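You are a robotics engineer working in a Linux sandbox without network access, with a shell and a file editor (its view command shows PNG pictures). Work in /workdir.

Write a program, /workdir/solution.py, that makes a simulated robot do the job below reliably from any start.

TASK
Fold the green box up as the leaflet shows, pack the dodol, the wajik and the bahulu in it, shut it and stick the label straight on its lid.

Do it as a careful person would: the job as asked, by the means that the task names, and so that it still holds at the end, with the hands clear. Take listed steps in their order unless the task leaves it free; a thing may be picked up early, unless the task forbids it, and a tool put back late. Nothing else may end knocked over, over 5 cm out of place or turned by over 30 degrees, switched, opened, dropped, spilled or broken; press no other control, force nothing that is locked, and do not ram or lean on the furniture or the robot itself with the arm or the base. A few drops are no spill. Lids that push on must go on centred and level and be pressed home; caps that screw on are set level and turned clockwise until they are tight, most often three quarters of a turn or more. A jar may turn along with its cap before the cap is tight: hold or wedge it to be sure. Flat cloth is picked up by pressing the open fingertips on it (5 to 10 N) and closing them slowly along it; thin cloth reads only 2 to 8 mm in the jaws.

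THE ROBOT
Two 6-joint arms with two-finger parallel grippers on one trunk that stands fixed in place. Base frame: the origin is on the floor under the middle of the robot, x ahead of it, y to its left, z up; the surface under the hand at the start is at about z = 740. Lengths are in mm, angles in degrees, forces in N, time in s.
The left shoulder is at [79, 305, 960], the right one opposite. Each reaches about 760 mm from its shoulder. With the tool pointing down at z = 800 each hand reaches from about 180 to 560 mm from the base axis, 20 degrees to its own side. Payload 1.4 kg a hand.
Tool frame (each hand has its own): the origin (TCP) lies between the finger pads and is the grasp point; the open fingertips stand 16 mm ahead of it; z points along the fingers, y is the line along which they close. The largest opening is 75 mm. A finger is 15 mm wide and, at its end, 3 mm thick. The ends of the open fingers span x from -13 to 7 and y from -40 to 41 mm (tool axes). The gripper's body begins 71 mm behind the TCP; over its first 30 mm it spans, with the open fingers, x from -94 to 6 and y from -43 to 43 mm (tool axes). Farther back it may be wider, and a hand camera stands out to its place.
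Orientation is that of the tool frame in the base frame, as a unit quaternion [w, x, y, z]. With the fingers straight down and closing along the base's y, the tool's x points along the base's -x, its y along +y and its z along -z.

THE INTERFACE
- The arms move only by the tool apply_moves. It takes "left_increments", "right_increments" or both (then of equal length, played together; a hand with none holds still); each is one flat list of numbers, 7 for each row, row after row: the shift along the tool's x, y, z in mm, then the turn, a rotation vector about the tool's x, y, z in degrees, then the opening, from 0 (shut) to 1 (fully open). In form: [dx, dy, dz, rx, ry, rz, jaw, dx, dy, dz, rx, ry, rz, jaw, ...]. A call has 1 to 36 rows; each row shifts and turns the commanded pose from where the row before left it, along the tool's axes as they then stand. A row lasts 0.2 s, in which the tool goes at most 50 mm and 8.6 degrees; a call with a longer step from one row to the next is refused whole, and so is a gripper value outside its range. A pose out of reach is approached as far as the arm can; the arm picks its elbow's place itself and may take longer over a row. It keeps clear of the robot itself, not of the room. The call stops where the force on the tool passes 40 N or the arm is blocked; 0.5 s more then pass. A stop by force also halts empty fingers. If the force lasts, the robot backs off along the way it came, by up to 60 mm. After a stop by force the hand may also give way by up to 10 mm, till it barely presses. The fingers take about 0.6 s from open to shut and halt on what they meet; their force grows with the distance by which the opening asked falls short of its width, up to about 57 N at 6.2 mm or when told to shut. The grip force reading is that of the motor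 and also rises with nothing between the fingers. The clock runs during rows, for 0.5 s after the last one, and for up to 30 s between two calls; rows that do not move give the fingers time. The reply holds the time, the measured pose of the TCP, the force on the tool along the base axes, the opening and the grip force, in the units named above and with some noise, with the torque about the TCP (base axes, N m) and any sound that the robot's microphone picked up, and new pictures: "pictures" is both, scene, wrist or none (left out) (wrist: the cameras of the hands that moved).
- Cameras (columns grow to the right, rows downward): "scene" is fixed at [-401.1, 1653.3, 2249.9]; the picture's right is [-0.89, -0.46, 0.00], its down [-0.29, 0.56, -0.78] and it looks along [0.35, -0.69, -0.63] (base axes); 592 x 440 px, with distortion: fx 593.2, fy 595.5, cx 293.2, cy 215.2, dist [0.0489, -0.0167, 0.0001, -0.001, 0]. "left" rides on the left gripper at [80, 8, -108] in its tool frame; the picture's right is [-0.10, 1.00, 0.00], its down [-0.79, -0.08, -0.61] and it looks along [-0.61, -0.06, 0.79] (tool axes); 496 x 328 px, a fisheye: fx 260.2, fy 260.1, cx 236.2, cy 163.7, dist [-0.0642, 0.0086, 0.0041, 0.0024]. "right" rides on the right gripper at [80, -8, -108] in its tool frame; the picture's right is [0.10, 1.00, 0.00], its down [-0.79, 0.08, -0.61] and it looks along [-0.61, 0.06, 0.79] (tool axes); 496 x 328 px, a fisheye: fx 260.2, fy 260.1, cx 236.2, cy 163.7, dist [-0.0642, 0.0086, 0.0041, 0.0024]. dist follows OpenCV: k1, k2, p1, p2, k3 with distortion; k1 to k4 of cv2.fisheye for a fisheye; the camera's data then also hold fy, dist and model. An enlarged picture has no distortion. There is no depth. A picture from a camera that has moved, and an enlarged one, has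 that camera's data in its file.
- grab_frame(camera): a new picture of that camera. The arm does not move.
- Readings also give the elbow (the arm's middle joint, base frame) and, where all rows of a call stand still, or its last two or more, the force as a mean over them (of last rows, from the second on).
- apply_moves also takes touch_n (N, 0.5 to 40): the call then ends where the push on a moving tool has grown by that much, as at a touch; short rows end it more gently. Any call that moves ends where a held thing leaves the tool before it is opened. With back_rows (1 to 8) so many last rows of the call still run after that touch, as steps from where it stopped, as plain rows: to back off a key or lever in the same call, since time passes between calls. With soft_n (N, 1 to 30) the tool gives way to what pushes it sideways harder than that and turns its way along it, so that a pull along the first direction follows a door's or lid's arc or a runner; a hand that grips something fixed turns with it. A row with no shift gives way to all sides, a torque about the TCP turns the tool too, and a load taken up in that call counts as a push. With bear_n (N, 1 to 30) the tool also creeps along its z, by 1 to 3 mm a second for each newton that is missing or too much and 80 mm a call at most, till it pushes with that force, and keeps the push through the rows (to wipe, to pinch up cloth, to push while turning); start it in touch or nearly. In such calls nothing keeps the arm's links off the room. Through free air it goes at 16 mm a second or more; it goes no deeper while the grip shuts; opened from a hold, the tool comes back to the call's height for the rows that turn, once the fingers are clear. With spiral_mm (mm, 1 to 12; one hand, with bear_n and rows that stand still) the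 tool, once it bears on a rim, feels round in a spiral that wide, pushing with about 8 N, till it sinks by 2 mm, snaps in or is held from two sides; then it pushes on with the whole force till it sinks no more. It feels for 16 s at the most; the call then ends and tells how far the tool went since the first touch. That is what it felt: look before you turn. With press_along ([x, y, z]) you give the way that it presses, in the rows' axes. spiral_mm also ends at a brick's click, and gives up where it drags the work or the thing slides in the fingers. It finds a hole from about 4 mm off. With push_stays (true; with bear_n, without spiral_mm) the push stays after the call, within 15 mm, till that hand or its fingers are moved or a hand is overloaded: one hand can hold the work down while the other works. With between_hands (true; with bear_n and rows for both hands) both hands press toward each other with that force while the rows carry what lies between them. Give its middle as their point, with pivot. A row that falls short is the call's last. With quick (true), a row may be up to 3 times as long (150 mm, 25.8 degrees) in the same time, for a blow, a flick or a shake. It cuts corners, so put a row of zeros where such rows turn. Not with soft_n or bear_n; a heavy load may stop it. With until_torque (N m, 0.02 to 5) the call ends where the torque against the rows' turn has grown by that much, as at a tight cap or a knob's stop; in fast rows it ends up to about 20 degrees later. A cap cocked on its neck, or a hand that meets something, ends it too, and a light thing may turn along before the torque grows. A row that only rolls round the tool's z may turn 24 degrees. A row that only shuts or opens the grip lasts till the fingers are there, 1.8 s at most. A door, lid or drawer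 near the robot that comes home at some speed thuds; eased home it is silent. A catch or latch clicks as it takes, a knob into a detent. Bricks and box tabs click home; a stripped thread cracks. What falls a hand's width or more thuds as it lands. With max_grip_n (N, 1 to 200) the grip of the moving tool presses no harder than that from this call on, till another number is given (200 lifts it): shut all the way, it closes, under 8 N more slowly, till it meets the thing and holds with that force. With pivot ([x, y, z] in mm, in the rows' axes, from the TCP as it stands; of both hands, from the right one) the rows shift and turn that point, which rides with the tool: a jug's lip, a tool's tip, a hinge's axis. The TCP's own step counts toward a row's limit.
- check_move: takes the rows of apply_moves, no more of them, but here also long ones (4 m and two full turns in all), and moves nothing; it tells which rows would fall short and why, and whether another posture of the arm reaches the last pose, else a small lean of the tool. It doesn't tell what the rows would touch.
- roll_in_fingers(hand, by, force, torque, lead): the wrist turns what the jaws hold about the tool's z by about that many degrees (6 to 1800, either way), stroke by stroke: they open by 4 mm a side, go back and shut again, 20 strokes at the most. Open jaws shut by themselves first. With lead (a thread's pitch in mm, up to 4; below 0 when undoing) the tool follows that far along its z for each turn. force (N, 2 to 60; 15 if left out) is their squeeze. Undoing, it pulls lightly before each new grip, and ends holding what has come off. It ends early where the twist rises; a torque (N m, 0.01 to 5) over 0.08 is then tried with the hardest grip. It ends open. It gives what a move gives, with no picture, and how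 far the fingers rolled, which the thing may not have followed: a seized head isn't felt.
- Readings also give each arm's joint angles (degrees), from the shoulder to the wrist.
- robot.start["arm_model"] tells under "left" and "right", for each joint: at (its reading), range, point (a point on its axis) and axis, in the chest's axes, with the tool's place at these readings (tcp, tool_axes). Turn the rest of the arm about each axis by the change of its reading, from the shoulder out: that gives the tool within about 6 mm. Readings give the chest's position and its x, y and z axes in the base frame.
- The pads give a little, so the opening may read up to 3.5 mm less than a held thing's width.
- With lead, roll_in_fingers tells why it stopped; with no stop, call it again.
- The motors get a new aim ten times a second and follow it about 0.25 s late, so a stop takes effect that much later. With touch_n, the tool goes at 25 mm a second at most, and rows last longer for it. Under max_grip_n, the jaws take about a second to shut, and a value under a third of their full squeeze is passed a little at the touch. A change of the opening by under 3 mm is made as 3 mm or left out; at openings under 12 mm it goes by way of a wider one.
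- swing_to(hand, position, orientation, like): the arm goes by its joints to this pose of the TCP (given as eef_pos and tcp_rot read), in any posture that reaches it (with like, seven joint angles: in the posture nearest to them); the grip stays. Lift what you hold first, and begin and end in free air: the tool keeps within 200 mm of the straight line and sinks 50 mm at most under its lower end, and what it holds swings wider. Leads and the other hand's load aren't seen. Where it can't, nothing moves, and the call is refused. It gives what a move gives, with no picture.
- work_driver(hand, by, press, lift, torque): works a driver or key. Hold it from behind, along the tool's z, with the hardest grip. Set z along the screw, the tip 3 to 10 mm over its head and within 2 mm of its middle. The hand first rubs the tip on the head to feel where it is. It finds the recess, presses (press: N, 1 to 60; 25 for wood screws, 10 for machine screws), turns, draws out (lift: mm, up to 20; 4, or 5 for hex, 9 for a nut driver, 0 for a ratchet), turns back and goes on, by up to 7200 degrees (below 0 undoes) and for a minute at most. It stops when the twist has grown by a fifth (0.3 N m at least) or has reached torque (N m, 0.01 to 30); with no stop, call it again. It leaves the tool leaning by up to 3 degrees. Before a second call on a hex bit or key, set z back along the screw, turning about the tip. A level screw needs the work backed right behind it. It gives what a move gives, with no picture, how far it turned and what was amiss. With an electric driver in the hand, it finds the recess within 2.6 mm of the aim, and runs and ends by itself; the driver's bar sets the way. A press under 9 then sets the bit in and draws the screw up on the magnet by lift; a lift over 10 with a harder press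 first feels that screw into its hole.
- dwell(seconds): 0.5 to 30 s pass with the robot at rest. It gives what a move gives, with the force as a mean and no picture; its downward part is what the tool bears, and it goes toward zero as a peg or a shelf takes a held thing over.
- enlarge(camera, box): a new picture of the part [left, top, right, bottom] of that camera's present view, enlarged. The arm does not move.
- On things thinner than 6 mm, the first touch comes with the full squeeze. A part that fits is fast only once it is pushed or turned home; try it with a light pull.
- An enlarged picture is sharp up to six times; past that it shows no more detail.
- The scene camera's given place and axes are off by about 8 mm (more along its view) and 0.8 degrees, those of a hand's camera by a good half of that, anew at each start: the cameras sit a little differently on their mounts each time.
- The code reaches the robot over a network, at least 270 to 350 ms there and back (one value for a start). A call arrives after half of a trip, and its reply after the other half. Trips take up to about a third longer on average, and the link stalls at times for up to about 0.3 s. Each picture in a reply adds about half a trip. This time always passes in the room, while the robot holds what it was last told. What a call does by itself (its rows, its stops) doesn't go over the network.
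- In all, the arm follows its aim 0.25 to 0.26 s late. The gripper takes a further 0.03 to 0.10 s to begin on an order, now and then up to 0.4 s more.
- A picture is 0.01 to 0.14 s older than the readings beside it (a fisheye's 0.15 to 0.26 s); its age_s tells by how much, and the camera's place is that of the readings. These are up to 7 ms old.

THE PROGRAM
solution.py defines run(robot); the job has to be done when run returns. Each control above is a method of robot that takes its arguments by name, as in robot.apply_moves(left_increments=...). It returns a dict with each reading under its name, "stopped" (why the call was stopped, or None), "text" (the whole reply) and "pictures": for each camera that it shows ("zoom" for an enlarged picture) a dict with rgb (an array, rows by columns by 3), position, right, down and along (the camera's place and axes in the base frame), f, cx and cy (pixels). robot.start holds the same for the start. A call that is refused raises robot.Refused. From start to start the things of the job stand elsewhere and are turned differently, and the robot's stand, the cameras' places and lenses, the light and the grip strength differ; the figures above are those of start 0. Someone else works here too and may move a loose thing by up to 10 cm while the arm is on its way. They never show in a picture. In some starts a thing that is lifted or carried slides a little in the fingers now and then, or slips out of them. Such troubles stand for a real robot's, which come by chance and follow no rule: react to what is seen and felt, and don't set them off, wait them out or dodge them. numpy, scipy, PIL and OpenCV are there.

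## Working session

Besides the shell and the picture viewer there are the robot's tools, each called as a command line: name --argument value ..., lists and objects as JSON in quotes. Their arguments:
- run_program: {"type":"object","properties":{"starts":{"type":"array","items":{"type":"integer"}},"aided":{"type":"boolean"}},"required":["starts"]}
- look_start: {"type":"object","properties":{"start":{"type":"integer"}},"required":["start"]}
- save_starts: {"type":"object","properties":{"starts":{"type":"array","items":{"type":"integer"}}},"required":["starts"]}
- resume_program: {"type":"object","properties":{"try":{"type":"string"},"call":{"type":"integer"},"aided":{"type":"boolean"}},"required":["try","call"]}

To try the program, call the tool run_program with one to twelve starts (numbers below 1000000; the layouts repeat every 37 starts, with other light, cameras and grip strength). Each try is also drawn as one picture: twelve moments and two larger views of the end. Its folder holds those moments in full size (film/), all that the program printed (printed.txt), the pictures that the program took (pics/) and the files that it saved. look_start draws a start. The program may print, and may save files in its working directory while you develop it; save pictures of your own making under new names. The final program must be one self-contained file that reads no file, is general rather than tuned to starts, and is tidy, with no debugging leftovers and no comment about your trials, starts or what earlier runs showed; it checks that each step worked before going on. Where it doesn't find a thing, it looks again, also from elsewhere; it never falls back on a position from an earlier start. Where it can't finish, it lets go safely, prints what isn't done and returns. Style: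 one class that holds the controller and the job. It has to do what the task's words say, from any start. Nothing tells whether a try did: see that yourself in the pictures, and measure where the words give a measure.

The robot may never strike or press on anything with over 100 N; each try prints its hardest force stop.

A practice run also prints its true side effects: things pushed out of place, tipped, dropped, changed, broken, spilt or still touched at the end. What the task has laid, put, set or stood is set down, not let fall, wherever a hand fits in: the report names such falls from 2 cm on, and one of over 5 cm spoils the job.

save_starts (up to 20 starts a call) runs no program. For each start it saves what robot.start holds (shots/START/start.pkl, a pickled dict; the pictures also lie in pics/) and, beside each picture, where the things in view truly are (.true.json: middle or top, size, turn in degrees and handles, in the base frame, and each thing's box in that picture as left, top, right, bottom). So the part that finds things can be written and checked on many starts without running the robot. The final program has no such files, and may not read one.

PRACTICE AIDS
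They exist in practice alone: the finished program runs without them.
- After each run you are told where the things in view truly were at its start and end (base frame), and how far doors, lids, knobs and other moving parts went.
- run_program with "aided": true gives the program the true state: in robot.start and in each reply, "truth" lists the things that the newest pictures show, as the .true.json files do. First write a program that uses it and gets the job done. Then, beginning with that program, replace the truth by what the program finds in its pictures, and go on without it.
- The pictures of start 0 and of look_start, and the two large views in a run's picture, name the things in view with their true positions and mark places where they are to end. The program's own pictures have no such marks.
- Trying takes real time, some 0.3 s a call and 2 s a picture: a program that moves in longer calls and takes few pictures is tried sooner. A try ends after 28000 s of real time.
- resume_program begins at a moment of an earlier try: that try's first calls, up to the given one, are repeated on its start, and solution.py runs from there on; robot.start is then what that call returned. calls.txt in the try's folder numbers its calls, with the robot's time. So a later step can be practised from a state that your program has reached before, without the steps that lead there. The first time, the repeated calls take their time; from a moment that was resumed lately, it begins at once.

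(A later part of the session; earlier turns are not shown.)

```bash
cd /workdir && cat src/40_fold.py
```

```text
    # ---------------------------------------------------------------- folding

    @staticmethod
    def set_by(rest, angle, seconds=0):
        """Where a crease rests after it has been held at an angle."""
        slack = YIELD * np.exp(-seconds / CREEP)
        return min(rest, SET_SHARE * (angle + slack)) if angle < -slack else max(rest, SET_SHARE * (angle - slack))

    def moment(self, name, angle, rest=None):
        """The moment (N mm) that holds a crease at an angle."""
        return CREASE * self.panels[name].length * (angle - self.set_by(self.angles[name] if rest is None else rest, angle))

    def flap_angle(self, name):
        return self.angles[name] + (self.angles[name.replace("inner", "top")] if "inner" in name else 0)

    @staticmethod
    def flap_at(name, angle):
        """The crease angles that turn a flap. An inner wall turns about two creases."""
        top = angle ** 3 / 180 ** 2 / 2
        return {name: angle - top, name.replace("inner", "top"): top} if "inner" in name else {name: angle}

    def ears(self, name):
        return [child for child, panel in self.panels.items() if panel.parent == name and "ear" in child]

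    def kin(self, name):
        """The panels that fingers may touch when they take a flap."""
        return [name, self.panels[name].parent, *(ear for ear in self.ears(name) if self.angles[ear] < 20)]

    def lever_step(self, name, top):
        """One finger presses on a flat flap's crease, the other takes its edge, and the hand tips it up."""
        panel, (length, spots) = self.panels[name], FLAPS[name]
        spot, flip, lean = choices(spots, (1, -1), (0, 8, -8))
        crease, x = panel.hinge + panel.axis * spot[:, None] + Z * HALF_CARD, panel.axis * flip[:, None]
        turns = aimed(-Z * cos(lean[:, None]) + x * sin(lean[:, None]), x)
        outward = np.sign(turns[:, :, 1] @ panel.way)
        rest = max(self.flap_angle(name), 0)
        depth = length * sin(rest)

        def on(angle, along, up=0, jaw=None, share=1.0, **more):
            heel = along * (np.exp(1j * np.radians(angle)) if along > 0 else 1)
            span = length * np.exp(1j * np.radians(angle)) - heel
            jaw = jaw or np.sqrt(abs(span) ** 2 - depth ** 2)
            tilt = np.degrees(np.angle(span) - np.arcsin(depth / abs(span))) - 3
            at = np.c_[-6.3 * np.sign(lean), -outward * jaw / 2, 0 * lean]
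            goal = placed(spin(panel.axis, tilt) @ turns, crease + panel.way * heel.real + Z * (heel.imag + up), at)
            return to(goal, jaw=jaw, at=at * (1, share, 1), angles={name: angle}, **more)

        start, share = length * cos(rest) + 6.5 - OPEN, self.random.uniform(0.5, 0.75)
        lift = [on(rest + top * t, min(start + 2.5, -3) * (1 - t)) for t in np.linspace(0, 1, 7)[1:]]
        step = self.step(
            "lever " + name, self.lever, abs(lean) / 1.5, self.kin(name),
            above=[on(rest, start, 50, OPEN)], near=[on(rest, start, 9, OPEN)],
            press=[on(rest, start, 0, OPEN, 0.2, force=-3 * Z, rows=2), to(rows=2),
                   on(rest, start, 0, OPEN, share, force=-LEVER_PRESS * Z, rows=2), on(rest, start + 2.5, share=share, rows=4)],
            lift=lift, leave=[on(rest + top, -6, 0, OPEN, force=0 * Z, rows=2), on(rest + top / 2, -8, 8, OPEN), on(rest + 8, start, 60, OPEN)])
        step.phases["lift"] = [dict(way, jaw=0) for way in [dict(step.phases["press"][-1], rows=2), *lift]]
        step.seconds = 8
        step.after, step.disturbs = {name: self.set_by(rest, rest + top, step.seconds)}, self.ears(name)
        return step

    def lever(self, job):
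        self.begin(job)
        self.play(job, "near")
        self.settle(job.hand)
        self.play(job, "press", max_grip_n=200)
        self.play(job, "lift", max_grip_n=self.random.uniform(9, 12.5))
        self.wait(job.step.seconds)
        self.play(job, "leave", max_grip_n=200)

    def pinch_ways(self, name, spots, leans, angle=90.0, depth=30.0, held=False):
        """Waypoints that close a hand on a raised flap and stand it at an angle; the grip on it; the costs."""
        panel, rest = self.panels[name], self.flap_angle(name)
        length = FLAPS[name][0]
        spot, flip, lean = choices(spots, (1, -1), leans)
        x = panel.axis * flip[:, None]
        turns = aimed(-panel.way * cos(lean[:, None]) + x * sin(lean[:, None]), x)
        outward = -np.sign(turns[:, 2, 1])
        frame = self.folded(self.flap_at(name, angle))[name]

        def at_edge(a, deep, jaw, clear=0, **more):
            edge = carry(self.folded(self.flap_at(name, a))[name], panel.hinge + panel.way * length + panel.axis * spot[:, None])
            at = np.c_[-6.3 * np.sign(lean), outward * (jaw / 2 - clear), 0 * lean]
            goal = placed(frame[:3, :3] @ turns, edge - frame[:3, :3] @ panel.way * deep, at)
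            low = 2 - goal[:, 2, 3] + abs(goal[:, 2, 1]) * jaw / 2 + abs(goal[:, 2, 0]) * 6.3
            return to(goal @ shift(np.outer(np.maximum(low, 0) / goal[:, 2, 2].clip(max=-0.3), Z)), jaw=jaw,
                      angles=self.flap_at(name, a), **more)

        if rest < angle - 22:
            depth = min(depth, length * sin(rest))
            stages = np.linspace(rest, angle, 2 + int((angle - rest) / 11))
            spans = depth / np.tan(np.radians(stages + 90 - angle))
            wide = min(spans[0] + 28, OPEN)
            ways = [at_edge(rest, deep, wide, 12) for deep in (-22, depth)]
            ways += [at_edge(a, depth, np.clip(span + 4, 14, wide - 8), -1.5, force=-PINCH_PRESS * Z, rows=2) for a, span in zip(stages, spans)]
        else:
            slant = depth * np.tan(np.radians(min(rest - angle, 55)))
            ways = [at_edge(rest, deep, 36 + abs(slant), 18 + max(slant, 0)) for deep in (-22, depth)]
        ways += [to(rows=2), at_edge(angle, depth, 0, rows=3), to(force=-PINCH_PRESS * Z * (not held), rows=2)]
        return ways, inv(frame) @ ways[-2]["goal"], abs(lean) / 5 + abs(angle - 90) / 8

    def pinch(self, job):
        h, thick = job.hand, 5 + 8 * ("outer" in job.step.title)
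        self.play(job, "pinch", max_grip_n=200)
        for _ in range(2):
            if self.width(h) > thick:
                self.await_jaws(h)
            if self.width(h) > thick:
                self.move({h: to(jaw=self.width(h) + 8, rows=3)})
                self.settle(h, times=1)
                self.move({h: to(jaw=0, rows=5)})
        if not 0.8 < self.width(h) < thick + 3:
            raise Snag("the flap is not in the fingers")
        planned = self.arms[job.hand].goal
        off = self.where(job.hand)[:3, 3] - planned[:3, 3]
        job.place, job.slip = shift(off * (1, 1, 0)) @ job.place, shift(planned[2, :3] * off[2])

    def letting_go(self, name, grip, angles):
        frame = self.folded(angles)[name]
        along = frame[:3, :3] @ self.panels[name].way
        return [to(frame @ grip, jaw=0, angles=angles, force=0 * Z), to(jaw=34, rows=2), to(shift(along * 55) @ frame @ grip)]

    def fold_step(self, name, peak, seconds, angle):
        """A hand pinches a raised flap and bends it over, against the table."""
        ways, grip, costs = self.pinch_ways(name, FLAPS[name][1], (0, 15, -15, 30, -30, 42, -42), angle)
        rest = self.set_by(self.flap_angle(name), peak - 15 * ("inner" in name), seconds)

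        def at(a):
            angles = self.flap_at(name, a)
            frame = self.folded(angles)[name]
            moment = self.moment(name, angles[name]) * (a > rest)
            hinge = carry(inv(grip), self.panels[name].hinge + self.panels[name].axis * (grip[:, :3, 3] @ self.panels[name].axis)[:, None, None])
            lever = (inv(frame @ grip)[:, :3, :3] @ self.panels[name].way) * -moment / PINCH_PRESS
            return to(frame @ grip, jaw=0, angles=angles, force=-PINCH_PRESS * Z, at=hinge[:, 0] + lever)

        loose = max(min(angle, rest + 35), rest)
        step = self.step(
            f"fold {name} from {angle} to {peak}", self.fold, costs, self.kin(name), above=ways[:1], pinch=ways[1:],
            over=[at(a) for a in np.linspace(angle, peak, 2 + int((peak - angle) / 14))[1:]],
            back=[at(a) for a in np.linspace(peak, loose, 2 + int((peak - loose) / 20))[1:]],
            leave=self.letting_go(name, grip, self.flap_at(name, loose)))
        step.seconds, step.after = seconds, self.flap_at(name, rest)
        step.disturbs = self.ears(name)
        return step

    def fold(self, job):
        self.begin(job)
        self.pinch(job)
        self.play(job, "over")
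        if job.step.seconds:
            self.settle(job.hand, times=1, within=4)
            self.wait(job.step.seconds)
        self.play(job, "back")
        self.play(job, "leave")

    def handles(self):
        """Grips on the standing flaps, by which the box can be slid."""
        steps, flat = [], self.angles["back"] < 70
        for name, cost in (("front", 0), *((h + " inner", 12 * flat) for h in HANDS), ("tuck", 24)):
            rest = self.flap_angle(name)
            if rest < 13 or self.folded()[self.panels[name].line[-2 - ("inner" in name)]][2, 2] < cos(12):
                continue
            for angle in (56, 64) if rest < 30 or cost else (90, 70) if rest < 70 else (90,):
                ways, grip, costs = self.pinch_ways(name, FLAPS[name][1], (0, 17, -17, 32, -32), angle)
                steps.append(self.step("slide by " + name, self.slide, costs + cost + 14 * (rest < 30), self.kin(name), above=ways[:1],
                                       pinch=ways[1:], leave=self.letting_go(name, grip, self.flap_at(name, angle))))
                steps[-1].after = self.flap_at(name, self.set_by(rest, angle, 6))
        return steps + [self.wall_handle(side) for side in HANDS if self.flap_angle(side + " inner") > 170]

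    def wall_handle(self, side, press=PINCH_PRESS):
        y, flip, lean = choices((0, -14, -28), (1, -1), (0, 17, -17, 32, -32))
        x = Y * flip[:, None]
        goals = pose(aimed(-Z * cos(lean[:, None]) + x * sin(lean[:, None]), x), np.c_[0 * y - 95 * SIDE[side], y, 0 * y + 42])
        return self.step(f"slide by {side} outer", self.slide, abs(lean) / 5 + abs(y) / 12, self.side_wall(side),
                         above=[to(shift(0, 0, 48) @ goals, jaw=36)],
                         pinch=[to(goals, force=-press * Z * (press > PINCH_PRESS)), to(rows=2), to(jaw=0, rows=3), to(force=-press * Z, rows=2)],
                         leave=[to(force=0 * Z), to(jaw=34, rows=2), to(shift(0, 0, 55) @ goals)])

    def steadied(self, step, side):
        """Has the other hand hold the box by the far side wall during a step, if that wall stands."""
        if self.flap_angle(OTHER[side] + " inner") > 165:
            step.holders, step.hold = self.wall_handle(OTHER[side], PINCH_HOLD), PINCH_HOLD
        return step

    def side_wall(self, side):
        return [name for name in self.panels if side in name and "wing" not in name]

    def against(self, name, angles, turns, points):
        """Poses in which shut fingers lie against the outer face of a panel, and how far they had to give way."""
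        panel, frame = self.panels[name], self.folded(angles)[name]
        goals = pose(turns, carry(frame, points))
        balls, radii = carry(inv(frame) @ goals, self.fingers[:, :3]), self.fingers[:, 3]
        inside = (balls[..., :2] @ panel.normals.T < panel.limits + radii[:, None]).all(-1)
        depth = np.where(inside, balls[..., 2] + radii, 0).max(-1)
        goals = shift(-frame[:3, 2] * depth[:, None]) @ goals
        goals[:, 2, 3] = np.maximum(goals[:, 2, 3], 8)
        return goals, depth

    def push_step(self, name, peak, seconds):
        """Shut fingers push a standing flap over, while the other hand holds the box."""
        panel, rest = self.panels[name], self.angles[name]
        if "ear" in name:
            radius, spots = 40, (82 * np.sign(panel.outline[0, 1]) * panel.axis[1],)
        else:
            radius, spots = FLAPS[name][0] - 16, FLAPS[name][1]
        turns, tilts = uprights((14, 28, 40, 50))
        k, spot, follow = choices(range(len(turns)), spots, (0, 0.4, 0.8) if "ear" in name else (0,))
        axis = self.folded()[name][:3, :3] @ panel.axis
        points = (panel.hinge + panel.way * radius + panel.axis * spot[:, None]) * (1, 1, 0)
        after = self.set_by(rest, peak, seconds)
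        depths = []

        def at(a, clear=0, up=0, share=None):
            angles = {name: a, "back": self.angles["back"] + 6 * cos(a) * (panel.parent == "back" and share is None and not clear)}
            goals, depth = self.against(name, angles, spin(axis, follow * (a - peak)) @ turns[k], points)
            normal = self.folded(angles)[name][:3, 2]
            depths.append(depth)
            force = self.moment(name, a) if share is None else self.moment(name, peak) * share
            return to(shift(-unit(normal * (1, 1, 0.01)) * clear) @ goals @ shift(0, 0, -up), jaw=0, angles=angles, force=normal * force / radius)

        start, angles = [at(rest, 18, 55), at(rest, 14)], np.linspace(rest, peak, 10)
        over = [at(a) for a in angles]
        step = self.step(
            "push " + name, self.push, tilts[k] / 5 + np.max(depths, 0) / 3, (name,), True, above=start[:1],
            over=start[1:] + over,
            leave=[at(after + (peak - after) * t, share=t) for t in (0.66, 0.33, 0)] + [at(after - 4, 8, share=0), at(after - 4, 8, 65, 0)])
        step.holds, step.after = dict(over=seconds), {name: after}
        step.disturbs = [panel.parent, name.split()[0] + " wing"] if "ear" in name else ()
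        return step

    def back_step(self, meet):
        """Shut fingers push the back wall over from behind. Until they meet it at an angle, the hand brushes the lid along."""
        panel, rest, peak = self.panels["back"], self.angles["back"], 146
        turns, tilts = uprights((14, 26, 38))
        k, spot = choices(range(len(turns)), (0, 32, -32, 60, -60, 80, -80))
        points = panel.hinge * Y + 48 * Y + X * spot[:, None]
        after, meet = self.set_by(rest, peak, WALL_TIME), max(meet, rest)

        def at(a, share):
            angles = {"back": a, "lid": self.angles["lid"] + max(a - 115, 0) / 6}
            force = self.folded(angles)["back"][:3, 2] * self.moment("back", peak) * share / 30
            return to(self.against("back", angles, turns[k], points)[0], jaw=0, angles=angles, force=force)

        first = at(meet, 0)["goal"]
        balls, radii = self.hand_balls("left", first, 0), self.radii[:len(self.hand)]
        behind = np.minimum(balls[..., 2] / np.tan(np.radians(rest)), 168 * cos(rest) + 58 * max(cos(rest + self.angles["tuck"]), 0))
        clear = shift(np.outer((FLOOR_Y + behind + (radii + 14) / sin(rest) - balls[..., 1]).max(1), Y)) @ first
        above = to(shift(0, 45 * cos(rest), 45) @ clear, jaw=0, force=0 * Z)
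        step = self.step(
            "push back", self.push, tilts[k] / 8 + abs(spot) / 30, ("back", "lid"), True, above=[above],
            over=[to(clear)] + [at(a, (a - 55) / (peak - 55)) for a in np.linspace(meet, peak, 5)],
            leave=[at(a, (a - after) / (peak - after)) for a in np.linspace(peak, meet, 3)[1:]]
            + [to(clear, force=0 * Z, angles={}), dict(above, angles={})])
        step.holds, step.after, step.disturbs = dict(over=WALL_TIME), {"back": after}, ["lid", *self.ears("back")]
        step.hold = 18.0
        return step

    def push(self, job):
        self.begin(job)
        self.hold(job)
        self.bend(job)

    def linked(self, name, grip, angles, rests, press=0.0):
        """A waypoint for a hand that holds a panel and bends the parallel creases that lead to it."""
        frames, axis = self.folded(angles), self.panels[name].axis
        rests.update({k: self.set_by(rest, angles[k]) for k, rest in rests.items()})
        hinges = np.array([carry(frames[k], self.panels[k].hinge) for k in rests])
        moments = np.array([self.moment(k, angles[k], rest) for k, rest in rests.items()])
        levers, goal = np.cross(axis, hinges[-1] - hinges), frames[name] @ grip
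        force = np.linalg.solve(levers.T @ levers + 150 * np.eye(3), levers.T @ (moments - moments[-1]) - 150 * press * Z)
        point = hinges[-1] + np.cross(force, axis) * moments[-1] / max(force @ force, 4) + axis * (goal[:, :3, 3] @ axis)[:, None]
        return to(goal, jaw=0, angles=angles, force=force, at=carry(inv(goal), point[:, None])[:, 0])

    def lift_step(self, slope, peak, last):
        """A hand takes the tuck and draws lid and back wall up by it, like one taut strut."""
        back, lid = self.angles["back"], self.angles["lid"]
        slope = max(slope, back + lid + self.angles["tuck"] - 10)
        ways, grip, costs = self.pinch_ways("tuck", (0, 28, -28, 52, -52), (0, 14, -14, 28, -28, 40, -40), slope - back - lid, 34, True)

        def at(a, pull):
            angles = {"back": a, "lid": lid + (a - back) / 11 * (pull > 1)}
            angles["tuck"] = np.interp(a, (back, back + 45, peak), (slope, slope + 14, last)) - a - angles["lid"]
            frame = self.folded(angles)["lid"][:3, :3]
            force = frame @ (0, pull * min(a / 60, 1), self.moment("back", a) / 200 * (pull > 1) + 0.2)
            return to(self.folded(angles)["tuck"] @ grip, jaw=0, angles=angles, force=force)

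        rest = self.set_by(back, peak)
        leave = [at(a, 1) for a in np.linspace(peak, rest + 8, 4)[1:]]
        step = self.step("lift the lid", self.bend_by_pinch, costs, ("tuck",), True, above=ways[:1], pinch=ways[1:],
                         over=[at(a, 2.5) for a in np.linspace(back, peak, 10)[1:]],
                         leave=leave + self.letting_go("tuck", grip, leave[-1]["angles"]))
        step.holds, step.after, step.disturbs = dict(over=0), {"back": rest - 12}, ["lid", "tuck", *self.ears("back")]
        return step

    def bend_by_pinch(self, job):
        self.begin(job)
        self.hold(job)
        self.pinch(job)
        self.bend(job)

    def raise_step(self, side, slope):
        """A hand pinches an inner wall and stands its outer wall up."""
        name, outer = side + " inner", side + " outer"
        ways, grip, costs = self.pinch_ways(name, (0, 22, -22), (0, 15, -15, 28, -28, 40, -40))
        fold = self.flap_angle(name)

        def at(a, top):
            return {outer: a, **self.flap_at(name, top - a)}

        rests = {k: self.angles[k] for k in (outer, name)}
        over = [self.linked(name, grip, at(92 * t, 90 + (slope - 90) * t), rests, PINCH_PRESS) for t in np.linspace(0, 1, 8)[1:]]
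        rest = self.set_by(0, 92, 4)
        step = self.step(
            "raise " + side, self.bend_by_pinch, costs + (120 - slope) / 3, (name,), True, above=ways[:1], pinch=ways[1:],
            over=over, leave=self.letting_go(name, grip, at(rest + 4, min(rest + fold, slope))))
        step.holds, step.after = dict(over=4), {outer: rest}
        return self.steadied(step, side)

    def roll_step(self, side, lag=None):
        """One finger rolls the inner wall in and the other backs the outer wall. The hand leans along
        the wall so far that its palm then bears on the wall's top and presses the tabs home."""
        name, outer = side + " inner", side + " outer"
        panel, fold, start = self.panels[name], self.flap_angle(name), self.angles[outer]
        lean, tilt = choices((44, 48, 52), (25, 15) if fold < 85 else (32, 26))
        turns = aimed(-Z * cos(lean[:, None]) + Y * sin(lean[:, None]), -Y)
        spot = Y * (RIDGE_SPOT - turns @ PALM * Y)

        def at(a, bent, radius, jaw, share, push=0, clear=0, up=0, finger=name, **more):
            angles = {outer: a, **self.flap_at(name, bent)}
            frame = self.folded(angles)[finger]
            point = carry(frame, self.panels[finger].hinge * X + panel.way * radius + spot)
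            tip = np.array([6.3, SIDE[side] * (jaw / 2 if finger == outer else -jaw / 2 - 2.7 * (a + bent < 170)), 0])
            goal = placed(spin(panel.axis, -tilt * share) @ turns, point + panel.way * clear + Z * up, tip)
            return to(goal, jaw=jaw, angles=angles, at=tip, force=frame[:3, 2] * push, **more)

        def palm(up, jaw, down=0, **more):
            goal = placed(turns, panel.way * 95 + RIDGE_SPOT * Y + Z * (WALL + 5 + up), PALM)
            return to(goal, jaw=jaw, angles={outer: 90, **self.flap_at(name, 180), "front": 90}, at=PALM,
                      force=0.3 * Y * max(down - 10, 0) - Z * down, **more)

        if fold < 85:
            above = at(start, fold, 31, 66, 1, clear=14, up=45)
            over = [at(start, fold, 31, 66, 1, clear=14), at((start + 84) / 2, fold + 6, 32, 66, 1, 0.6),
                    at(85, max(fold + 12, 58), 35, 66, 1, 1), at(89, max(fold + 16, 74), 39, 66, 1, 1.5), at(90, 92, 43, 62, 1, 1.5)]
        else:
            above = at(start, fold, 49, OPEN, 1, clear=22, up=45, finger=outer)
            over = [at(a, fold, 49, OPEN, 1, push, clear, finger=outer) for a, push, clear in ((start, 0, 22), (start, 1, 0), (72, 1, 0), (88, 1, 0))]
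        down = [at(90, bent, radius, jaw, share, push, rows=3)
                for bent, radius, jaw, share, push in ((106, 46, 54, 1, 1.5), (120, 50, 50, 0.5, 2), (135, 54, 45, 0.2, 3), (144, 57, 41, 0, 4))
                if bent > min(fold, 110)]
        step = self.step(
            "roll " + side, self.roll, (lean - 44) / 2 + (tilt.max() - tilt) / 3, self.side_wall(side), True,
            above=[above], over=over, down=down + [to(rows=2)],
            squeeze=[at(90, 154, 54, 31, 0, 3, rows=2), at(90, 165, 50, 20, 0, 3, rows=2), palm(5, 0, 2, rows=5)],
            press=[palm(2, LOOSE, 2, rows=4), palm(0, LOOSE, 8, rows=2), palm(0, LOOSE, RIDGE_PRESS, rows=4)],
            leave=[palm(0, LOOSE, rows=4), palm(4, 30, rows=2), palm(80, 30)])
        step.palm, step.lag, step.disturbs = palm, lag, ["front", "back", side + " front ear", side + " back ear"]
        step.home = {outer: 90, side + " top": 81, name: 99, **dict.fromkeys(step.disturbs, 88)}
        step.after, *step.mishaps = ({outer: a, side + " top": top, name: bent}
                                     for a, top, bent in ((51, 35, 72), (51, 10, 68), (85, 45, 87), (90, 81, 99)))
        return self.steadied(step, side)

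    def roll(self, job):
        h, palm = job.hand, job.step.palm
        self.begin(job)
        self.hold(job)
        for phase in ("over", "down", "squeeze"):
            self.play(job, phase, max_grip_n=200)
        self.clicks = 0
        for _ in range(6):
            if self.width(h) > 9.5:
                wider = max(self.width(h) + 7, 18)
                self.play(job, [palm(0, wider, 3, rows=3), palm(0, wider, 11, rows=3), palm(0, 0, 8, rows=6)])
        if 7 < self.width(h) < 14:
            self.press_tabs(job)
        if self.clicks:
            self.angles.update(job.step.home)
            job.step.after = job.step.mishaps = {}
        self.play(job, "leave")
        self.end(job)

    def press_tabs(self, job):
        """Presses the wall's top down till the tabs stand on the floor and its crease has set. The fingers then close just
        so far that the tabs are over their slots, since a squeeze would bind them, and the palm presses till they click."""
        h, palm = job.hand, job.step.palm

        def press(jaw, *waits):
            for seconds in waits:
                force, lag = (RIDGE_PRESS, LONGEST_LAG) if seconds else (SHOVE, SHOVE_LAG)
                if not self.clicks:
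                    with suppress(Snag):
                        self.play(job, [palm(0, jaw, force, lag=lag, rows=1 + 2 * (seconds > 0))], quick=not seconds)
                if seconds and not self.clicks:
                    self.wait(seconds)

        for attempt in range(9):
            jaw, light = SNUG + (0, -0.3, 0.3)[attempt % 3], (13, 9, 16)[attempt % 3]
            self.play(job, [palm(0, LOOSE, 6, rows=5)])
            press(LOOSE, *((10, 0, 6, 0, 6) if attempt % 4 == 0 else (3,)))
            self.clicks or self.play(job, [palm(0, LOOSE, light, rows=4), palm(0, jaw, light, rows=10)])
            if self.reply[h + "_gripper_force"] < 12 and self.width(h) < SNUG + 0.8:
                press(jaw, 6, 0, 5, 0, 3)
            if self.clicks:
                return

    def flap_steps(self, name, enough, peak=0, seconds=0):
        """The steps, each with its rank, that bring a flap nearer to standing."""
        angle = self.flap_angle(name)
        if angle > enough:
            return []
        if angle < 13:
            return [(rank, self.lever_step, name, top) for rank, top in ((2, 48), (4, 38), (12, 28))]
        if angle < 38:
            return [(rank, self.fold_step, name, top, seconds * (top == peak), start)
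                    for rank, start, top in ((0, 56, peak), (0.5, 56, 95), (2, 66, peak), (2.5, 66, 100), (9, 84, 95))]
        return [(0, self.fold_step, name, peak, seconds, start) for start in (90, 72)] + [(1, self.push_step, name, peak, seconds)]

    def side_steps(self, side):
        """The steps, each with its rank, that bring a side wall on once its ears are in."""
        if self.angles[side + " outer"] > 40:
            return [(0, self.roll_step, side, LONGEST_LAG + 8), (10, self.roll_step, side)] * int(self.flap_angle(side + " inner") < 170)
        return self.flap_steps(side + " inner", 35, 112) or [(0, self.raise_step, side, slope) for slope in (120, 100)]

    def folding_steps(self):
        """The steps that can come next, each with its rank. There are none once the tray stands."""
        a, steps = self.angles, []
        flat = [side for side in HANDS if a[side + " outer"] < 20]
        if a["back"] < 13:
            steps = [step for name in ("left inner", "right inner", "tuck") for step in self.flap_steps(name, 13)]
            steps += self.flap_steps("front", 78, 142, WALL_TIME)
        if len(flat) == 2:
            if not steps and a["back"] < 32:
                steps = [(0, self.lift_step, 56, 120, 116), (1, self.lift_step, 56, 113, 104), (3, self.lift_step, 64, 113, 104)]
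            if not steps and a["back"] < 74 and max(a[ear] for ear in self.ears("back")) < 25:
                steps = [(0, self.back_step, 104), (3, self.back_step, 117)]
            if not steps and max(a[ear] for ear in self.ears("front")) < 25:
                steps = self.flap_steps("front", 76, 142, WALL_TIME)
        ears = [[f"{side} {end} ear" for end in ("back", "front") if a[f"{side} {end} ear"] < 57] for side in flat]
        steps = steps or [(rank, self.push_step, names[0], peak, 10) for names in ears if names for rank, peak in ((0, 126), (1, 112))]
        begun = [side for side in HANDS if 35 < self.flap_angle(side + " inner") < 170 and side not in flat]
        steps = steps or [step for side in begun or HANDS for step in self.side_steps(side)]
        return [(rank, make(*args)) for rank, make, *args in steps]

    def advance(self, steps, move=False):
        """Does the best of some steps that can be done. Where there is no good one, or if told to, it moves the box."""
        ranked = sorted(((rank + 3 * self.failures.get(step.title, 0), step) for rank, step in steps), key=lambda s: s[0])

        def first(steps):
            return next(filter(None, (self.arrange(step, self.box) for step in steps if not move)), None)

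        safe = self.box_room(self.box[None])[0, -2:].min() > -20
        job = (safe and first(step for rank, step in ranked if rank < 10) or self.shift_for([step for rank, step in steps if rank < 10])
               or first(step for rank, step in ranked))
        if not job:
            raise Snag("no step can be done with the box where it is")
        before = dict(self.angles)
        try:
            job.step.run(job)
        except Snag as snag:
            self.recover(snag)
        self.inspect(job.hand, job.step.after, job.step.disturbs, job.step.mishaps)
        if hasattr(job, "way"):
            self.failures = {}
        elif all(abs(self.angles[name] - before[name]) < 3 for name in job.step.after):
            self.failures[job.step.title] = self.failures.get(job.step.title, 0) + 1

    def fold_tray(self):
        steps = self.folding_steps()
        if steps:
            self.advance(steps)
        return not steps
```

```bash
cd /workdir && sed -i 's/self.roll_step, side, LONGEST_LAG + 8)/self.roll_step, side, LONGEST_LAG + 8)/' src/40_fold.py && ./mk.sh x9 && cat src/01_const.py && cat src/10_arm.py
```

```text
# The blank, lying flat. Each panel: its parent, the way in which it extends from its crease,
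# the crease's distance from the middle along that way, and its outline from crease end to crease end.
HALF_CARD = 1.5
FLOOR_X, FLOOR_Y, WALL = 98.3, 54.1, 63.1
EAR = [(95, 57), (143, 58), (147, 62), (147, 100), (122, 114), (95, 115.2)]
MIDDLE_PANELS = {
    "front": ("floor", -Y, 54.1, [(-97, -54.1), (-97, -117.3), (-11, -117.3), (-7.5, -109.5), (0, -106.5),
                                  (7.5, -109.5), (11, -117.3), (97, -117.3), (97, -54.1)]),
    "back": ("floor", Y, 54.1, [(97, 54.1), (97, 117.2), (-97, 117.2), (-97, 54.1)]),
    "lid": ("back", Y, 117.2, [(88, 117.2), (88, 221.8), (-88, 221.8), (-88, 117.2)]),
    "tuck": ("lid", Y, 221.8, [(83.5, 221.8), (83.5, 262), (81, 271), (75, 277), (67, 280), (-67, 280),
                               (-75, 277), (-81, 271), (-83.5, 262), (-83.5, 221.8)]),
}
SIDE_PANELS = {
    "front ear": ("front", 95, [(x, -y) for x, y in EAR[::-1]]),
    "back ear": ("back", 95, EAR),
    "outer": ("floor", 98.3, [(98.3, -55.5), (161.3, -55.5), (161.3, 55.5), (98.3, 55.5)]),
    "top": ("outer", 161.3, [(161.3, -53.5), (168.1, -53.5), (168.1, 53.5), (161.3, 53.5)]),
    "inner": ("top", 168.1, [(168.1, -51.5), (232, -49), (232, 49), (168.1, 51.5)]),
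    "wing": ("lid", 87, [(87, 118), (100, 123), (115, 132), (130, 146), (143.5, 165), (143.5, 197), (87, 216.8)]),
}
SLOT = [(89, 17), (89, 39.5), (94, 39.5), (94, 17), (89, 17)]

# The sweets in the order of packing, with the hues of their wrappers (0 is red, 1 yellow), and the things' sizes.
SWEETS = {"dodol": (0.15, 0.55), "wajik": (0.55, 1.0), "bahulu": (-0.3, 0.15)}
SWEET, FEEDER, LABEL = np.array([46.0, 85, 18]), np.array([118.0, 120, 75]), np.array([60.0, 80])

# The left gripper's outline as its camera sees it when it is open, from the fingertips.
GRIPPER_OUTLINE = [
    [(6.5, -62, -75), (7.4, -61.1, -71.3), (7.4, -55.1, -56.6), (7.1, -47.6, -38), (6.7, -44.4, -28.9),
     (6, -40.2, -1.3), (6, -37.5, -1.3), (-7.3, -37.5, -1.6), (-37.1, -37.5, -44.1), (-48.4, -37.5, -60.8)],
    [(-36.4, 37.5, -47.6), (-8.8, 37.5, -3.4), (6, 37.5, -1.3), (6, 40.2, -1.3), (7.2, 44.4, -29.9),
     (7.6, 49.8, -44), (7.1, 59.8, -67), (6.4, 60.6, -80.6)],
    [(2.3, -17.9, -88.6), (2.3, -1, -88.6)],
    [(8.4, 3.1, -81.7), (8.5, 21, -81.7)],
]

PALM = np.array([8.4, 0, -81.7])

# For each joint: how far its motor and its gear give (degrees per N m), and its dead band from friction.
SOFTNESS = 1 / np.radians([80, 80, 80, 10, 10, 10])
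GIVE = np.array([0.1, 0.03, 0.04, 0.25, 0.55, 0.4])
DEAD_BAND = np.array([0.22, 0.9, 0.62, 0.63, 0.48, 0.5])
# How far the fingertips may be told beyond what they press on before the robot takes the arm for blocked.
LONGEST_LAG, SHOVE_LAG = 128.0, 190.0
# What is learnt about an arm: joint offsets, pose of its base, pose of its camera, give under load.
ARM_MEAN = np.r_[np.zeros(18), 0, 0, -0.1, 0.6, 0.9, 0]
ARM_SPREAD = np.r_[np.full(6, 3.0), 1, 1, 1, 15, 15, 8, 0.4, 0.4, 0.4, 4, 4, 6, 0.01, 0.2, 0.3, 0.5, 0.5, 0.5]
LOOK_NOISE = np.r_[np.full(3, 0.15), np.full(3, 0.7)]
PLATE = (np.array([-150, -600, 801]), np.array([151, 600, 864]))

# A crease: its stiffness (N mm per degree and mm of length), the share of a bend that stays, the bend
# that springs back whole, and the time in which that part sets too while the bend is held.
CREASE, SET_SHARE, YIELD, CREEP = 0.013, 0.6, 15.0, 10.0
# Flaps that are lifted off the table: their length, and where along the crease they can be taken.
FLAPS = {"front": (63.2, (-72, -45, 45, 72)), "tuck": (58.2, (-48, 0, 48)),
         **{f"{h} inner": (60.0, (0,)) for h in HANDS}, **{f"{h} wing": (56.5, (181 * SIDE[h],)) for h in HANDS}}
HOLD, PINCH_HOLD, LEVER_PRESS, PINCH_PRESS, SWEET_GRIP, TWIST = 15.0, 7.0, 19.0, 3.8, 4.0, 450.0
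FLAP_TIME, WALL_TIME = 14, 18
# Pressing a rolled wall home: where along it the palm bears, the steady force and the brief one, and the jaws' openings.
RIDGE_SPOT, RIDGE_PRESS, SHOVE, LOOSE, SNUG = -36.0, 27.0, 37.0, 14.5, 9.8
# Grips on a sweet: how far the hand leans along it, and how far from its middle it is taken.
GRIP_LEANS, GRIP_OFFSETS = (0, 14, -14, 24, -24, 31, -31, 42, -42, 55, -55), (0, 8, -8, 15, -15, 26, -26)
# How far from the label's middle the fingertips hold it and how far it follows them as they leave; the middle of the shut lid's top.
LABEL_GRIP, LABEL_DRAG, LID = 23.0, 3.0, np.array([0, 1.8, WALL + 2 * HALF_CARD])


class Snag(Exception):
    """A step that did not go as planned."""


def to(goal=None, **more):
    """A waypoint: goal (pose of the fingertips), force, at (where it acts), jaw, step, rows, angles (of the box)."""
    return dict(more, goal=goal)


def aimed(along, x):
    """The turn of a hand with its fingers along a way and its camera toward x."""
    along = unit(along)
    x = unit(x - along * dot(along, np.asarray(x, float))[..., None])
    return np.stack(np.broadcast_arrays(x, np.cross(along, x), along), -1)


def placed(turn, place, at=(0, 0, 0)):
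    """The pose with this turn that puts the hand's point `at` on a place."""
    return pose(turn, place) @ shift(-np.asarray(at, float))


def choices(*lists):
    """All the combinations of some values, as one array for each list."""
    return [v.ravel() for v in np.meshgrid(*(np.asarray(v) for v in lists), indexing="ij")]


def uprights(tilts=(14, 28)):
    """Turns of a hand that points more or less down, and their tilts."""
    tilt, way, roll = choices((0, *tilts), range(0, 360, 45), range(0, 360, 45))
    tilt, way, roll = (v[(tilt > 0) | (way == 0)] for v in (tilt, way, roll))
    return spin(np.c_[cos(way), sin(way), 0 * way], tilt) @ spin(Z, roll) @ spin(Y, 180), tilt


def drag(force):
    """The level part of a force on the box, less the friction that its downward part makes."""
    level = force * (1, 1, 0)
    return level * np.clip(1 + 0.3 * force[..., 2] / (norm(level) + 0.01), 0, 1)[..., None]


def block(place, size):
    return place, size * (-0.5, -0.5, 0), size * (0.5, 0.5, 1)


def box_distance(points, low, high):
    gap = np.maximum(low - points, points - high)
    return norm(np.maximum(gap, 0)) + np.minimum(gap.max(-1), 0)


class Packer:
    """The controller of the two arms, and the job."""

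    def __init__(self, robot):
        self.robot = robot
        self.reply = robot.start
        self.arms = {h: self.read_arm(h) for h in HANDS}
        self.build_blank()
        self.build_gripper()
        self.angles = dict.fromkeys(self.panels, 0.0)
        self.unsure = dict.fromkeys(list(self.panels)[1:], 0.2)
        self.box_places = []
        self.touched = True
        self.looks = []
        self.obstacles = {}
        self.things = {}
        self.packed = {}
        self.failures = {}
        self.clicks = 0
        self.table_edge = 0.0
        self.random = np.random.default_rng(0)
        for h in HANDS:
            self.resync(h)

    # ---------------------------------------------------------------- kinematics

    def read_arm(self, h):
        model = self.robot.start["arm_model"][h]
        used = [0, 1, 3, 4, 5, 6]
        chest = np.array(self.robot.start["chest position"]).round(-1)
        a = SimpleNamespace(at=np.array(model["at"])[used], range=np.array(model["range"])[used],
                            points=np.array(model["point"])[used] + chest,
                            axes=unit(np.array(model["axis"])[used]))
        a.tool = pose(Rotation.from_matrix(np.transpose(model["tool_axes"])).as_matrix(),
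                      model["tcp"] + chest) @ shift(0, 0, TIP)
        a.cross = np.cross(np.eye(3), a.axes[:, None])
        a.wrist = a.points[5] + a.axes[5] * dot(a.points[4] - a.points[5], a.axes[5])
        a.ahead = np.cross(a.axes[1], Z) * np.sign(dot(np.cross(a.axes[1], Z), a.points[1] - a.points[0]))
        a.mount = inv(self.read_pose(h)) @ camera_pose(self.robot.start["pictures"][h])
        a.learnt, a.mean, a.weight = ARM_MEAN.copy(), ARM_MEAN.copy(), np.diag(ARM_SPREAD ** -2.0)
        a.jaw, a.load, a.white = self.reply[h + "_grip_width"], 0, None
        a.told, a.adrift = self.read_pose(h), False
        return a

    def read_pose(self, h):
        w, x, y, z = self.reply[h + "_tcp_rot"]
        return pose(Rotation.from_quat([x, y, z, w]).as_matrix(), self.reply[h + "_eef_pos"]) @ shift(0, 0, TIP)

    @staticmethod
    def chain(a, q):
        """Fingertip poses, joint points and joint axes for rows of joint angles."""
        turn, place = np.broadcast_to(np.eye(3), q.shape[:-1] + (3, 3)), np.zeros(3)
        s, c = sin(q - a.at)[..., None, None], cos(q - a.at)[..., None, None]
        points, axes = [], []
        for i, k in enumerate(a.cross):
            axes.append(turn @ a.axes[i])
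            points.append(turn @ a.points[i] + place)
            turn = turn @ (np.eye(3) + s[..., i, :, :] * k + (1 - c[..., i, :, :]) * (k @ k))
            place = points[-1] - turn @ a.points[i]
        return pose(turn, place) @ a.tool, np.stack(points, -2), np.stack(axes, -2)

    def solve(self, a, goal):
        """Joint angles for fingertip poses, and how many degrees they stay within the arm's reach."""
        def signed(u, v, axis):
            return np.degrees(np.arctan2(dot(np.cross(u, v), axis), dot(u, v) - dot(u, axis) * dot(v, axis)))

        def flat(v, ahead=a.ahead):
            return dot(v, ahead) + 1j * v[..., 2]

        wrist = goal[..., :3, :3] @ carry(inv(a.tool), a.wrist) + goal[..., :3, 3]
        ahead = unit((wrist - a.points[0]) * (1, 1, 0))
        roll = goal[..., :3, :3] @ (a.tool[:3, :3].T @ a.axes[5])
        pitch = np.angle(flat(roll, ahead) / flat(a.axes[5]))
        upper, fore = flat(a.points[2] - a.points[1]), flat(a.points[3] - a.points[2])
        reach = (flat(wrist - a.points[0], ahead) - flat(a.points[1] - a.points[0])
                 - flat(a.wrist - a.points[3]) * np.exp(1j * pitch))
        inner = (abs(reach) ** 2 - abs(upper) ** 2 - abs(fore) ** 2) / (2 * abs(upper * fore))
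        elbow = -np.arccos(np.clip(inner, -1, 1)) - np.angle(fore / upper)
        shoulder = np.angle(reach / (upper + fore * np.exp(1j * elbow)))
        sense = a.axes[1:4] @ np.cross(a.ahead, Z)
        q = np.zeros(goal.shape[:-2] + (6,)) + a.at
        q[..., 0] += signed(a.ahead, ahead, a.axes[0])
        q[..., 1:4] += np.degrees(np.stack([shoulder, elbow, pitch - shoulder - elbow], -1)) * np.sign(sense)
        q[..., 3] = wrap(q[..., 3])
        axes = self.chain(a, q)[2]
        q[..., 4] += signed(axes[..., 5, :], roll, axes[..., 4, :])
        tool, _, axes = self.chain(a, q)
        q[..., 5] = wrap(q[..., 5] + signed(tool[..., :3, 0], goal[..., :3, 0], axes[..., 5, :]))
        spare = np.minimum(q - a.range[:, 0], a.range[:, 1] - q).min(-1)
        return q, np.minimum(np.minimum(spare, 162 - q[..., 2]), (0.89 - inner) * 150)

    def torques(self, a, q, force=None, at=None):
        """Joint torques (N m): of the arm's own weight, or of a force at a point of the hand."""
        tool, points, axes = self.chain(a, q)
        if force is not None:
            point = (tool[..., :3, :3] @ at[..., None])[..., 0] + tool[..., :3, 3]
            return dot(np.cross(point[..., None, :] - points, force[..., None, :]), axes) / 1000
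        masses = ((1.2, points[..., 1:3, :].mean(-2), 1), (1.0, points[..., 2:4, :].mean(-2), 2),
                  (0.4, points[..., 4, :], 3), (1.0, carry(tool, (-40, 0, -126)), 5))
        return sum(dot(np.cross(centre[..., None, :] - points, -9.81 * mass * Z), axes) * (np.arange(6) <= link)
                   for mass, centre, link in masses) / 1000

    def lag(self, a, q, push):
        """How far beyond their place the fingertips have to be told for the soft joints to make these torques."""
        return norm((self.chain(a, q + push * (SOFTNESS + GIVE))[0] - self.chain(a, q)[0])[..., :3, 3])

    @staticmethod
    def base(a, learnt):
        return shift(a.points[0]) @ motion(learnt[6:12]) @ shift(-a.points[0])

    def true_pose(self, a, q, learnt):
        """Where the fingertips truly are when the motors of the unloaded arm read q."""
        return self.base(a, learnt) @ self.chain(a, q + learnt[:6] + learnt[18:] * self.torques(a, q))[0]

    def motor_angles(self, h, goal):
        """The readings at which the fingertips truly are at these poses, and the reach to spare."""
        a = self.arms[h]
        true, spare = self.solve(a, inv(self.base(a, a.learnt)) @ goal)
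        q = true - a.learnt[:6]
        q = q - a.learnt[18:] * self.torques(a, q)
        return q, np.minimum(spare, np.minimum(q - a.range[:, 0], a.range[:, 1] - q).min(-1))

    def joints(self, h):
        """The joint angles as read, less what the arm gives under the force that it exerts."""
        a = self.arms[h]
        return self.solve(a, self.read_pose(h))[0] - GIVE * a.push

    def where(self, h):
        """The true pose of the fingertips now."""
        return self.true_pose(self.arms[h], self.joints(h), self.arms[h].learnt)

    def width(self, h):
        return self.reply[h + "_grip_width"]

    # ---------------------------------------------------------------- moving

    def resync(self, h):
        """Takes the hand's present pose for its aim."""
        a = self.arms[h]
        a.effort, a.push, a.sense = np.zeros(7), np.zeros(6), np.zeros(6)
        a.q, a.goal = self.joints(h), self.where(h)

    def anchor(self, h):
        """Tells a free hand an absolute pose, since a call that fell short leaves its commanded pose in doubt."""
        a, (place, turn, joints) = self.arms[h], (self.reply[h + key] for key in ("_eef_pos", "_tcp_rot", "_joint angles"))
        with suppress(self.robot.Refused):
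            told = self.read_pose(h)
            self.reply = self.robot.swing_to(hand=h, position=list(place), orientation=list(turn), like=list(joints))
            a.told, a.adrift = told, False

    def expand(self, h, ways, step):
        """Rows (pose, effort, jaw, longest lag) that lead the hand through the waypoints. An effort is force, at and twist."""
        a = self.arms[h]
        goal, effort, jaw, rows = a.goal, a.effort, a.jaw, []
        for way in ways if isinstance(ways, list) else [ways]:
            way = way if isinstance(way, dict) else to(way)
            end = goal if way["goal"] is None else way["goal"]
            end_effort = np.r_[way.get("force", effort[:3]), way.get("at", effort[3:6]),
                               way.get("twist", 0 if "force" in way else effort[6])]
            turn, line = six(inv(goal) @ end)[:3], end[:3, 3] - goal[:3, 3]
            if abs(way.get("jaw", jaw) - jaw) >= 3 or way.get("jaw") in (0, OPEN):
                jaw = way["jaw"]
            landing = -line[2] / 6 * (end[2, 3] - abs(end[2, 1]) * jaw / 2 < TABLE + 12)
            n = max(way.get("rows", 1), int(np.ceil(max(norm(line) / way.get("step", step), norm(turn) / 7.5, landing) - 1e-6)))
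            for t in np.arange(1, n + 1) / n:
                rows.append((pose(goal[:3, :3] @ spin(turn, t), goal[:3, 3] + line * t), effort + (end_effort - effort) * t,
                             jaw, way.get("lag", LONGEST_LAG)))
            goal, effort = end, end_effort
        return rows

    def move(self, plans, step=30, **options):
        """Leads one hand or both through their waypoints, allowing for friction and for the soft joints."""
        plans = {h: self.expand(h, ways, step) for h, ways in plans.items()}
        solved = {}
        for h, rows in plans.items():
            a = self.arms[h]
            goals, efforts, _, longest = map(np.array, zip(*rows))
            q, spare = self.motor_angles(h, goals)
            if spare.min() < -1.5:
                raise Snag(f"the {h} hand can't reach there")
            pushes = self.torques(a, q, efforts[:, :3], efforts[:, 3:6]) + self.chain(a, q)[2][..., 2] * efforts[:, 6:] / 1000
            solved[h] = q, pushes * (longest / np.maximum(self.lag(a, q, pushes), longest))[:, None]
        orders = {}
        for h, (q, pushes) in solved.items():
            a, orders[h] = self.arms[h], []
            for angles, a.push, (a.goal, a.effort, a.jaw, _) in zip(q, pushes, plans[h]):
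                a.q, a.sense = angles, np.clip(a.sense + (angles - a.q) / 0.25, -1, 1)
                orders[h].append(self.order(a))
        self.send(orders, **options)

    @staticmethod
    def order(a):
        """The joint angles and the opening that an arm has to be told."""
        return a.q + DEAD_BAND * a.sense + a.push * (SOFTNESS + GIVE), 0 if a.load else a.jaw

    def settle(self, *hands, times=2, within=1.0):
        """Nudges the joints that friction has left off their aim."""
        for _ in range(times):
            orders = {}
            for h in hands:
                a = self.arms[h]
                if norm(a.goal[:3, 3] - self.where(h)[:3, 3]) < within:
                    continue
                off = a.q - self.joints(h)
                further = np.where(off * a.sense > 0, a.sense + off / DEAD_BAND, np.sign(off))
                a.sense = np.where(abs(off) > (0.08, 0.08, 0.08, 0.2, 0.2, 0.3), further, a.sense)
                orders[h] = [self.order(a)]
            if orders:
                self.send(orders)

    def send(self, orders, **options):
        """Plays rows of joint angles and openings. A flap that shifts in the fingers halts a call, which is then taken up again."""
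        orders = {**{h: [self.order(a)] for h, a in self.arms.items() if a.push.any()}, **orders}
        count, aims, done = max(map(len, orders.values())), {}, 0
        for h, order in orders.items():
            a, (q, jaws) = self.arms[h], zip(*order, *order[-1:] * (count - len(order)))
            aims[h] = self.chain(a, np.clip(q, a.range[:, 0] + 0.4, a.range[:, 1] - 0.4))[0], jaws
        while done < count:
            rows, reached = {h: [] for h in aims}, []
            while done < count:
                steps = {h: six(shift(0, 0, TIP) @ inv(self.arms[h].told) @ aims[h][0][done] @ shift(0, 0, -TIP)) for h in aims}
                n = 1 + int(max(max(norm(step[:3]) / 8.5, norm(step[3:]) / 49) for step in steps.values()))
                if len(reached) + n > 36:
                    break
                for h, (poses, jaws) in aims.items():
                    parts = motion(steps[h] * np.arange(n + 1)[:, None] / n)
                    rows[h] += [[*d[3:], *d[:3], min(jaws[done] / OPEN, 1)] for d in six(inv(parts[:-1]) @ parts[1:])]
                    self.arms[h].told = poses[done]
                reached, done = reached + [done] * n, done + 1
            self.reply = self.robot.apply_moves(**{h + "_increments": np.ravel(r).tolist() for h, r in rows.items()}, **options)
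            self.clicks += str(self.reply.get("heard")).count("click")
            fault = self.reply["stopped"] or next((k + str(v) for k, v in self.reply.items() if "out of reach" in k), "")
            row = re.search(r"row (\d+).*held thing left", fault)
            for h in aims if fault else ():
                a = self.arms[h]
                a.adrift = a.push.any() or not self.reply["stopped"]
                if self.reply["stopped"]:
                    a.told = self.chain(a, self.solve(a, self.read_pose(h))[0] + GIVE * a.push * 0.7)[0]
            if row and not any(self.arms[h].load for h in aims):
                done = min(reached[min(int(row[1]), len(reached) - 1)], count - 1)
            elif fault:
                for h in aims:
                    self.resync(h)
                raise Snag("the arm stopped: " + fault)

    def await_jaws(self, h):
        """Gives closing fingers the time to meet what is between them."""
        for _ in range(5):
            before = self.width(h)
            self.send({h: [self.order(self.arms[h])]})
            if before - self.width(h) < 0.5:
                return

    def wait(self, seconds):
        self.reply = self.robot.dwell(seconds=seconds)
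        self.clicks += str(self.reply.get("heard")).count("click")
```

resume_program --try "028_start13" --call 234 --aided true

```text
start 13: the program ran to its end; ended at 1698 s after 372 calls; force stops 0; side effects: raya box lid is still touched; raya box flap is still touched; picture: runs/037_start13/film.png
truly, at the start (base frame, mm): green box middle [419.0, 20.0, 741.0], turned 156.0 degrees; dodol middle [578.0, 381.0, 749.0], turned 107.0 degrees; green box inside top [417.0, 17.0, 743.0], turned 156.0 degrees; wajik middle [562.0, 247.0, 749.0], turned 161.0 degrees; bahulu middle [400.0, 222.0, 749.0], turned 97.0 degrees; label middle [435.0, -444.0, 815.0], turned -57.0 degrees; green box lid middle [351.0, -135.0, 741.0], turned to -0.0 degrees (shut 90.0, open 0.0); green box right lid wing middle [250.0, -91.0, 741.0], turned to 0.0 degrees (shut 90.0, open 0.0); green box back wall middle [384.0, -58.0, 741.0], turned to -0.0 degrees (shut 90.0, open 0.0); green box tuck flap middle [319.0, -209.0, 741.0], turned to -0.0 degrees (shut 90.0, open 0.0); green box right back ear middle [276.0, -9.0, 741.0], turned to 0.0 degrees (shut 90.0, open 0.0); green box right front ear middle [344.0, 145.0, 741.0], turned to -0.0 degrees (shut 90.0, open 0.0); green box left lid wing middle [452.0, -179.0, 741.0], turned to 0.0 degrees (shut 90.0, open 0.0); green box front wall middle [453.0, 98.0, 741.0], turned to 0.0 degrees (shut 90.0, open 0.0); green box left back ear middle [494.0, -104.0, 741.0], turned to 0.0 degrees (shut 90.0, open 0.0); green box right outer wall middle [300.0, 72.0, 741.0], turned to -0.0 degrees (shut 90.0, open 0.0)
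truly, at the end (base frame, mm): green box middle [433.0, 149.0, 741.0], turned 165.0 degrees; dodol middle [491.0, 133.0, 752.0], turned -21.0 degrees; green box inside top [432.0, 145.0, 743.0], turned 165.0 degrees; wajik middle [368.0, 157.0, 752.0], turned -13.0 degrees; bahulu middle [428.0, 156.0, 752.0], turned -13.0 degrees; label middle [435.0, -444.0, 815.0], turned -57.0 degrees; green box tuck flap middle [430.0, 137.0, 898.0], turned to 102.2 degrees (shut 90.0, open 0.0); green box lid middle [421.0, 104.0, 856.0], turned to 7.7 degrees (shut 90.0, open 0.0); green box right lid wing middle [342.0, 149.0, 853.0], turned to 87.4 degrees (shut 90.0, open 0.0); green box left lid wing middle [511.0, 104.0, 853.0], turned to 90.8 degrees (shut 90.0, open 0.0); green box back wall middle [419.0, 97.0, 773.0], turned to 90.6 degrees (shut 90.0, open 0.0); green box right wall top middle [341.0, 173.0, 805.0], turned to 83.7 degrees (shut 90.0, open 0.0); green box front wall middle [447.0, 201.0, 773.0], turned to 89.6 degrees (shut 90.0, open 0.0); green box left wall top middle [525.0, 124.0, 805.0], turned to 85.3 degrees (shut 90.0, open 0.0); green box right inner wall middle [345.0, 172.0, 774.0], turned to 95.6 degrees (shut 90.0, open 0.0); green box right outer wall middle [338.0, 174.0, 773.0], turned to 89.6 degrees (shut 90.0, open 0.0)
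truly, parts that move: green box lid turns from 90 (shut) to 0 (open) degrees: -0 at the start, -0.9 to 20.4 on the way, 7.7 at the end; green box right lid wing turns from 90 (shut) to 0 (open) degrees: 0 at the start, 0 to 152.1 on the way, 87.4 at the end; green box back wall turns from 90 (shut) to 0 (open) degrees: -0 at the start, -0 to 91.2 on the way, 90.6 at the end; green box tuck flap turns from 90 (shut) to 0 (open) degrees: -0 at the start, -0 to 160 on the way, 102.2 at the end; green box right back ear turns from 90 (shut) to 0 (open) degrees: 0 at the start, 0 to 90 on the way, 89.5 at the end; green box right front ear turns from 90 (shut) to 0 (open) degrees: -0 at the start, -0 to 90 on the way, 89.5 at the end; green box left lid wing turns from 90 (shut) to 0 (open) degrees: 0 at the start, 0 to 152.4 on the way, 90.8 at the end; green box front wall turns from 90 (shut) to 0 (open) degrees: 0 at the start, 0 to 91.1 on the way, 89.6 at the end
```

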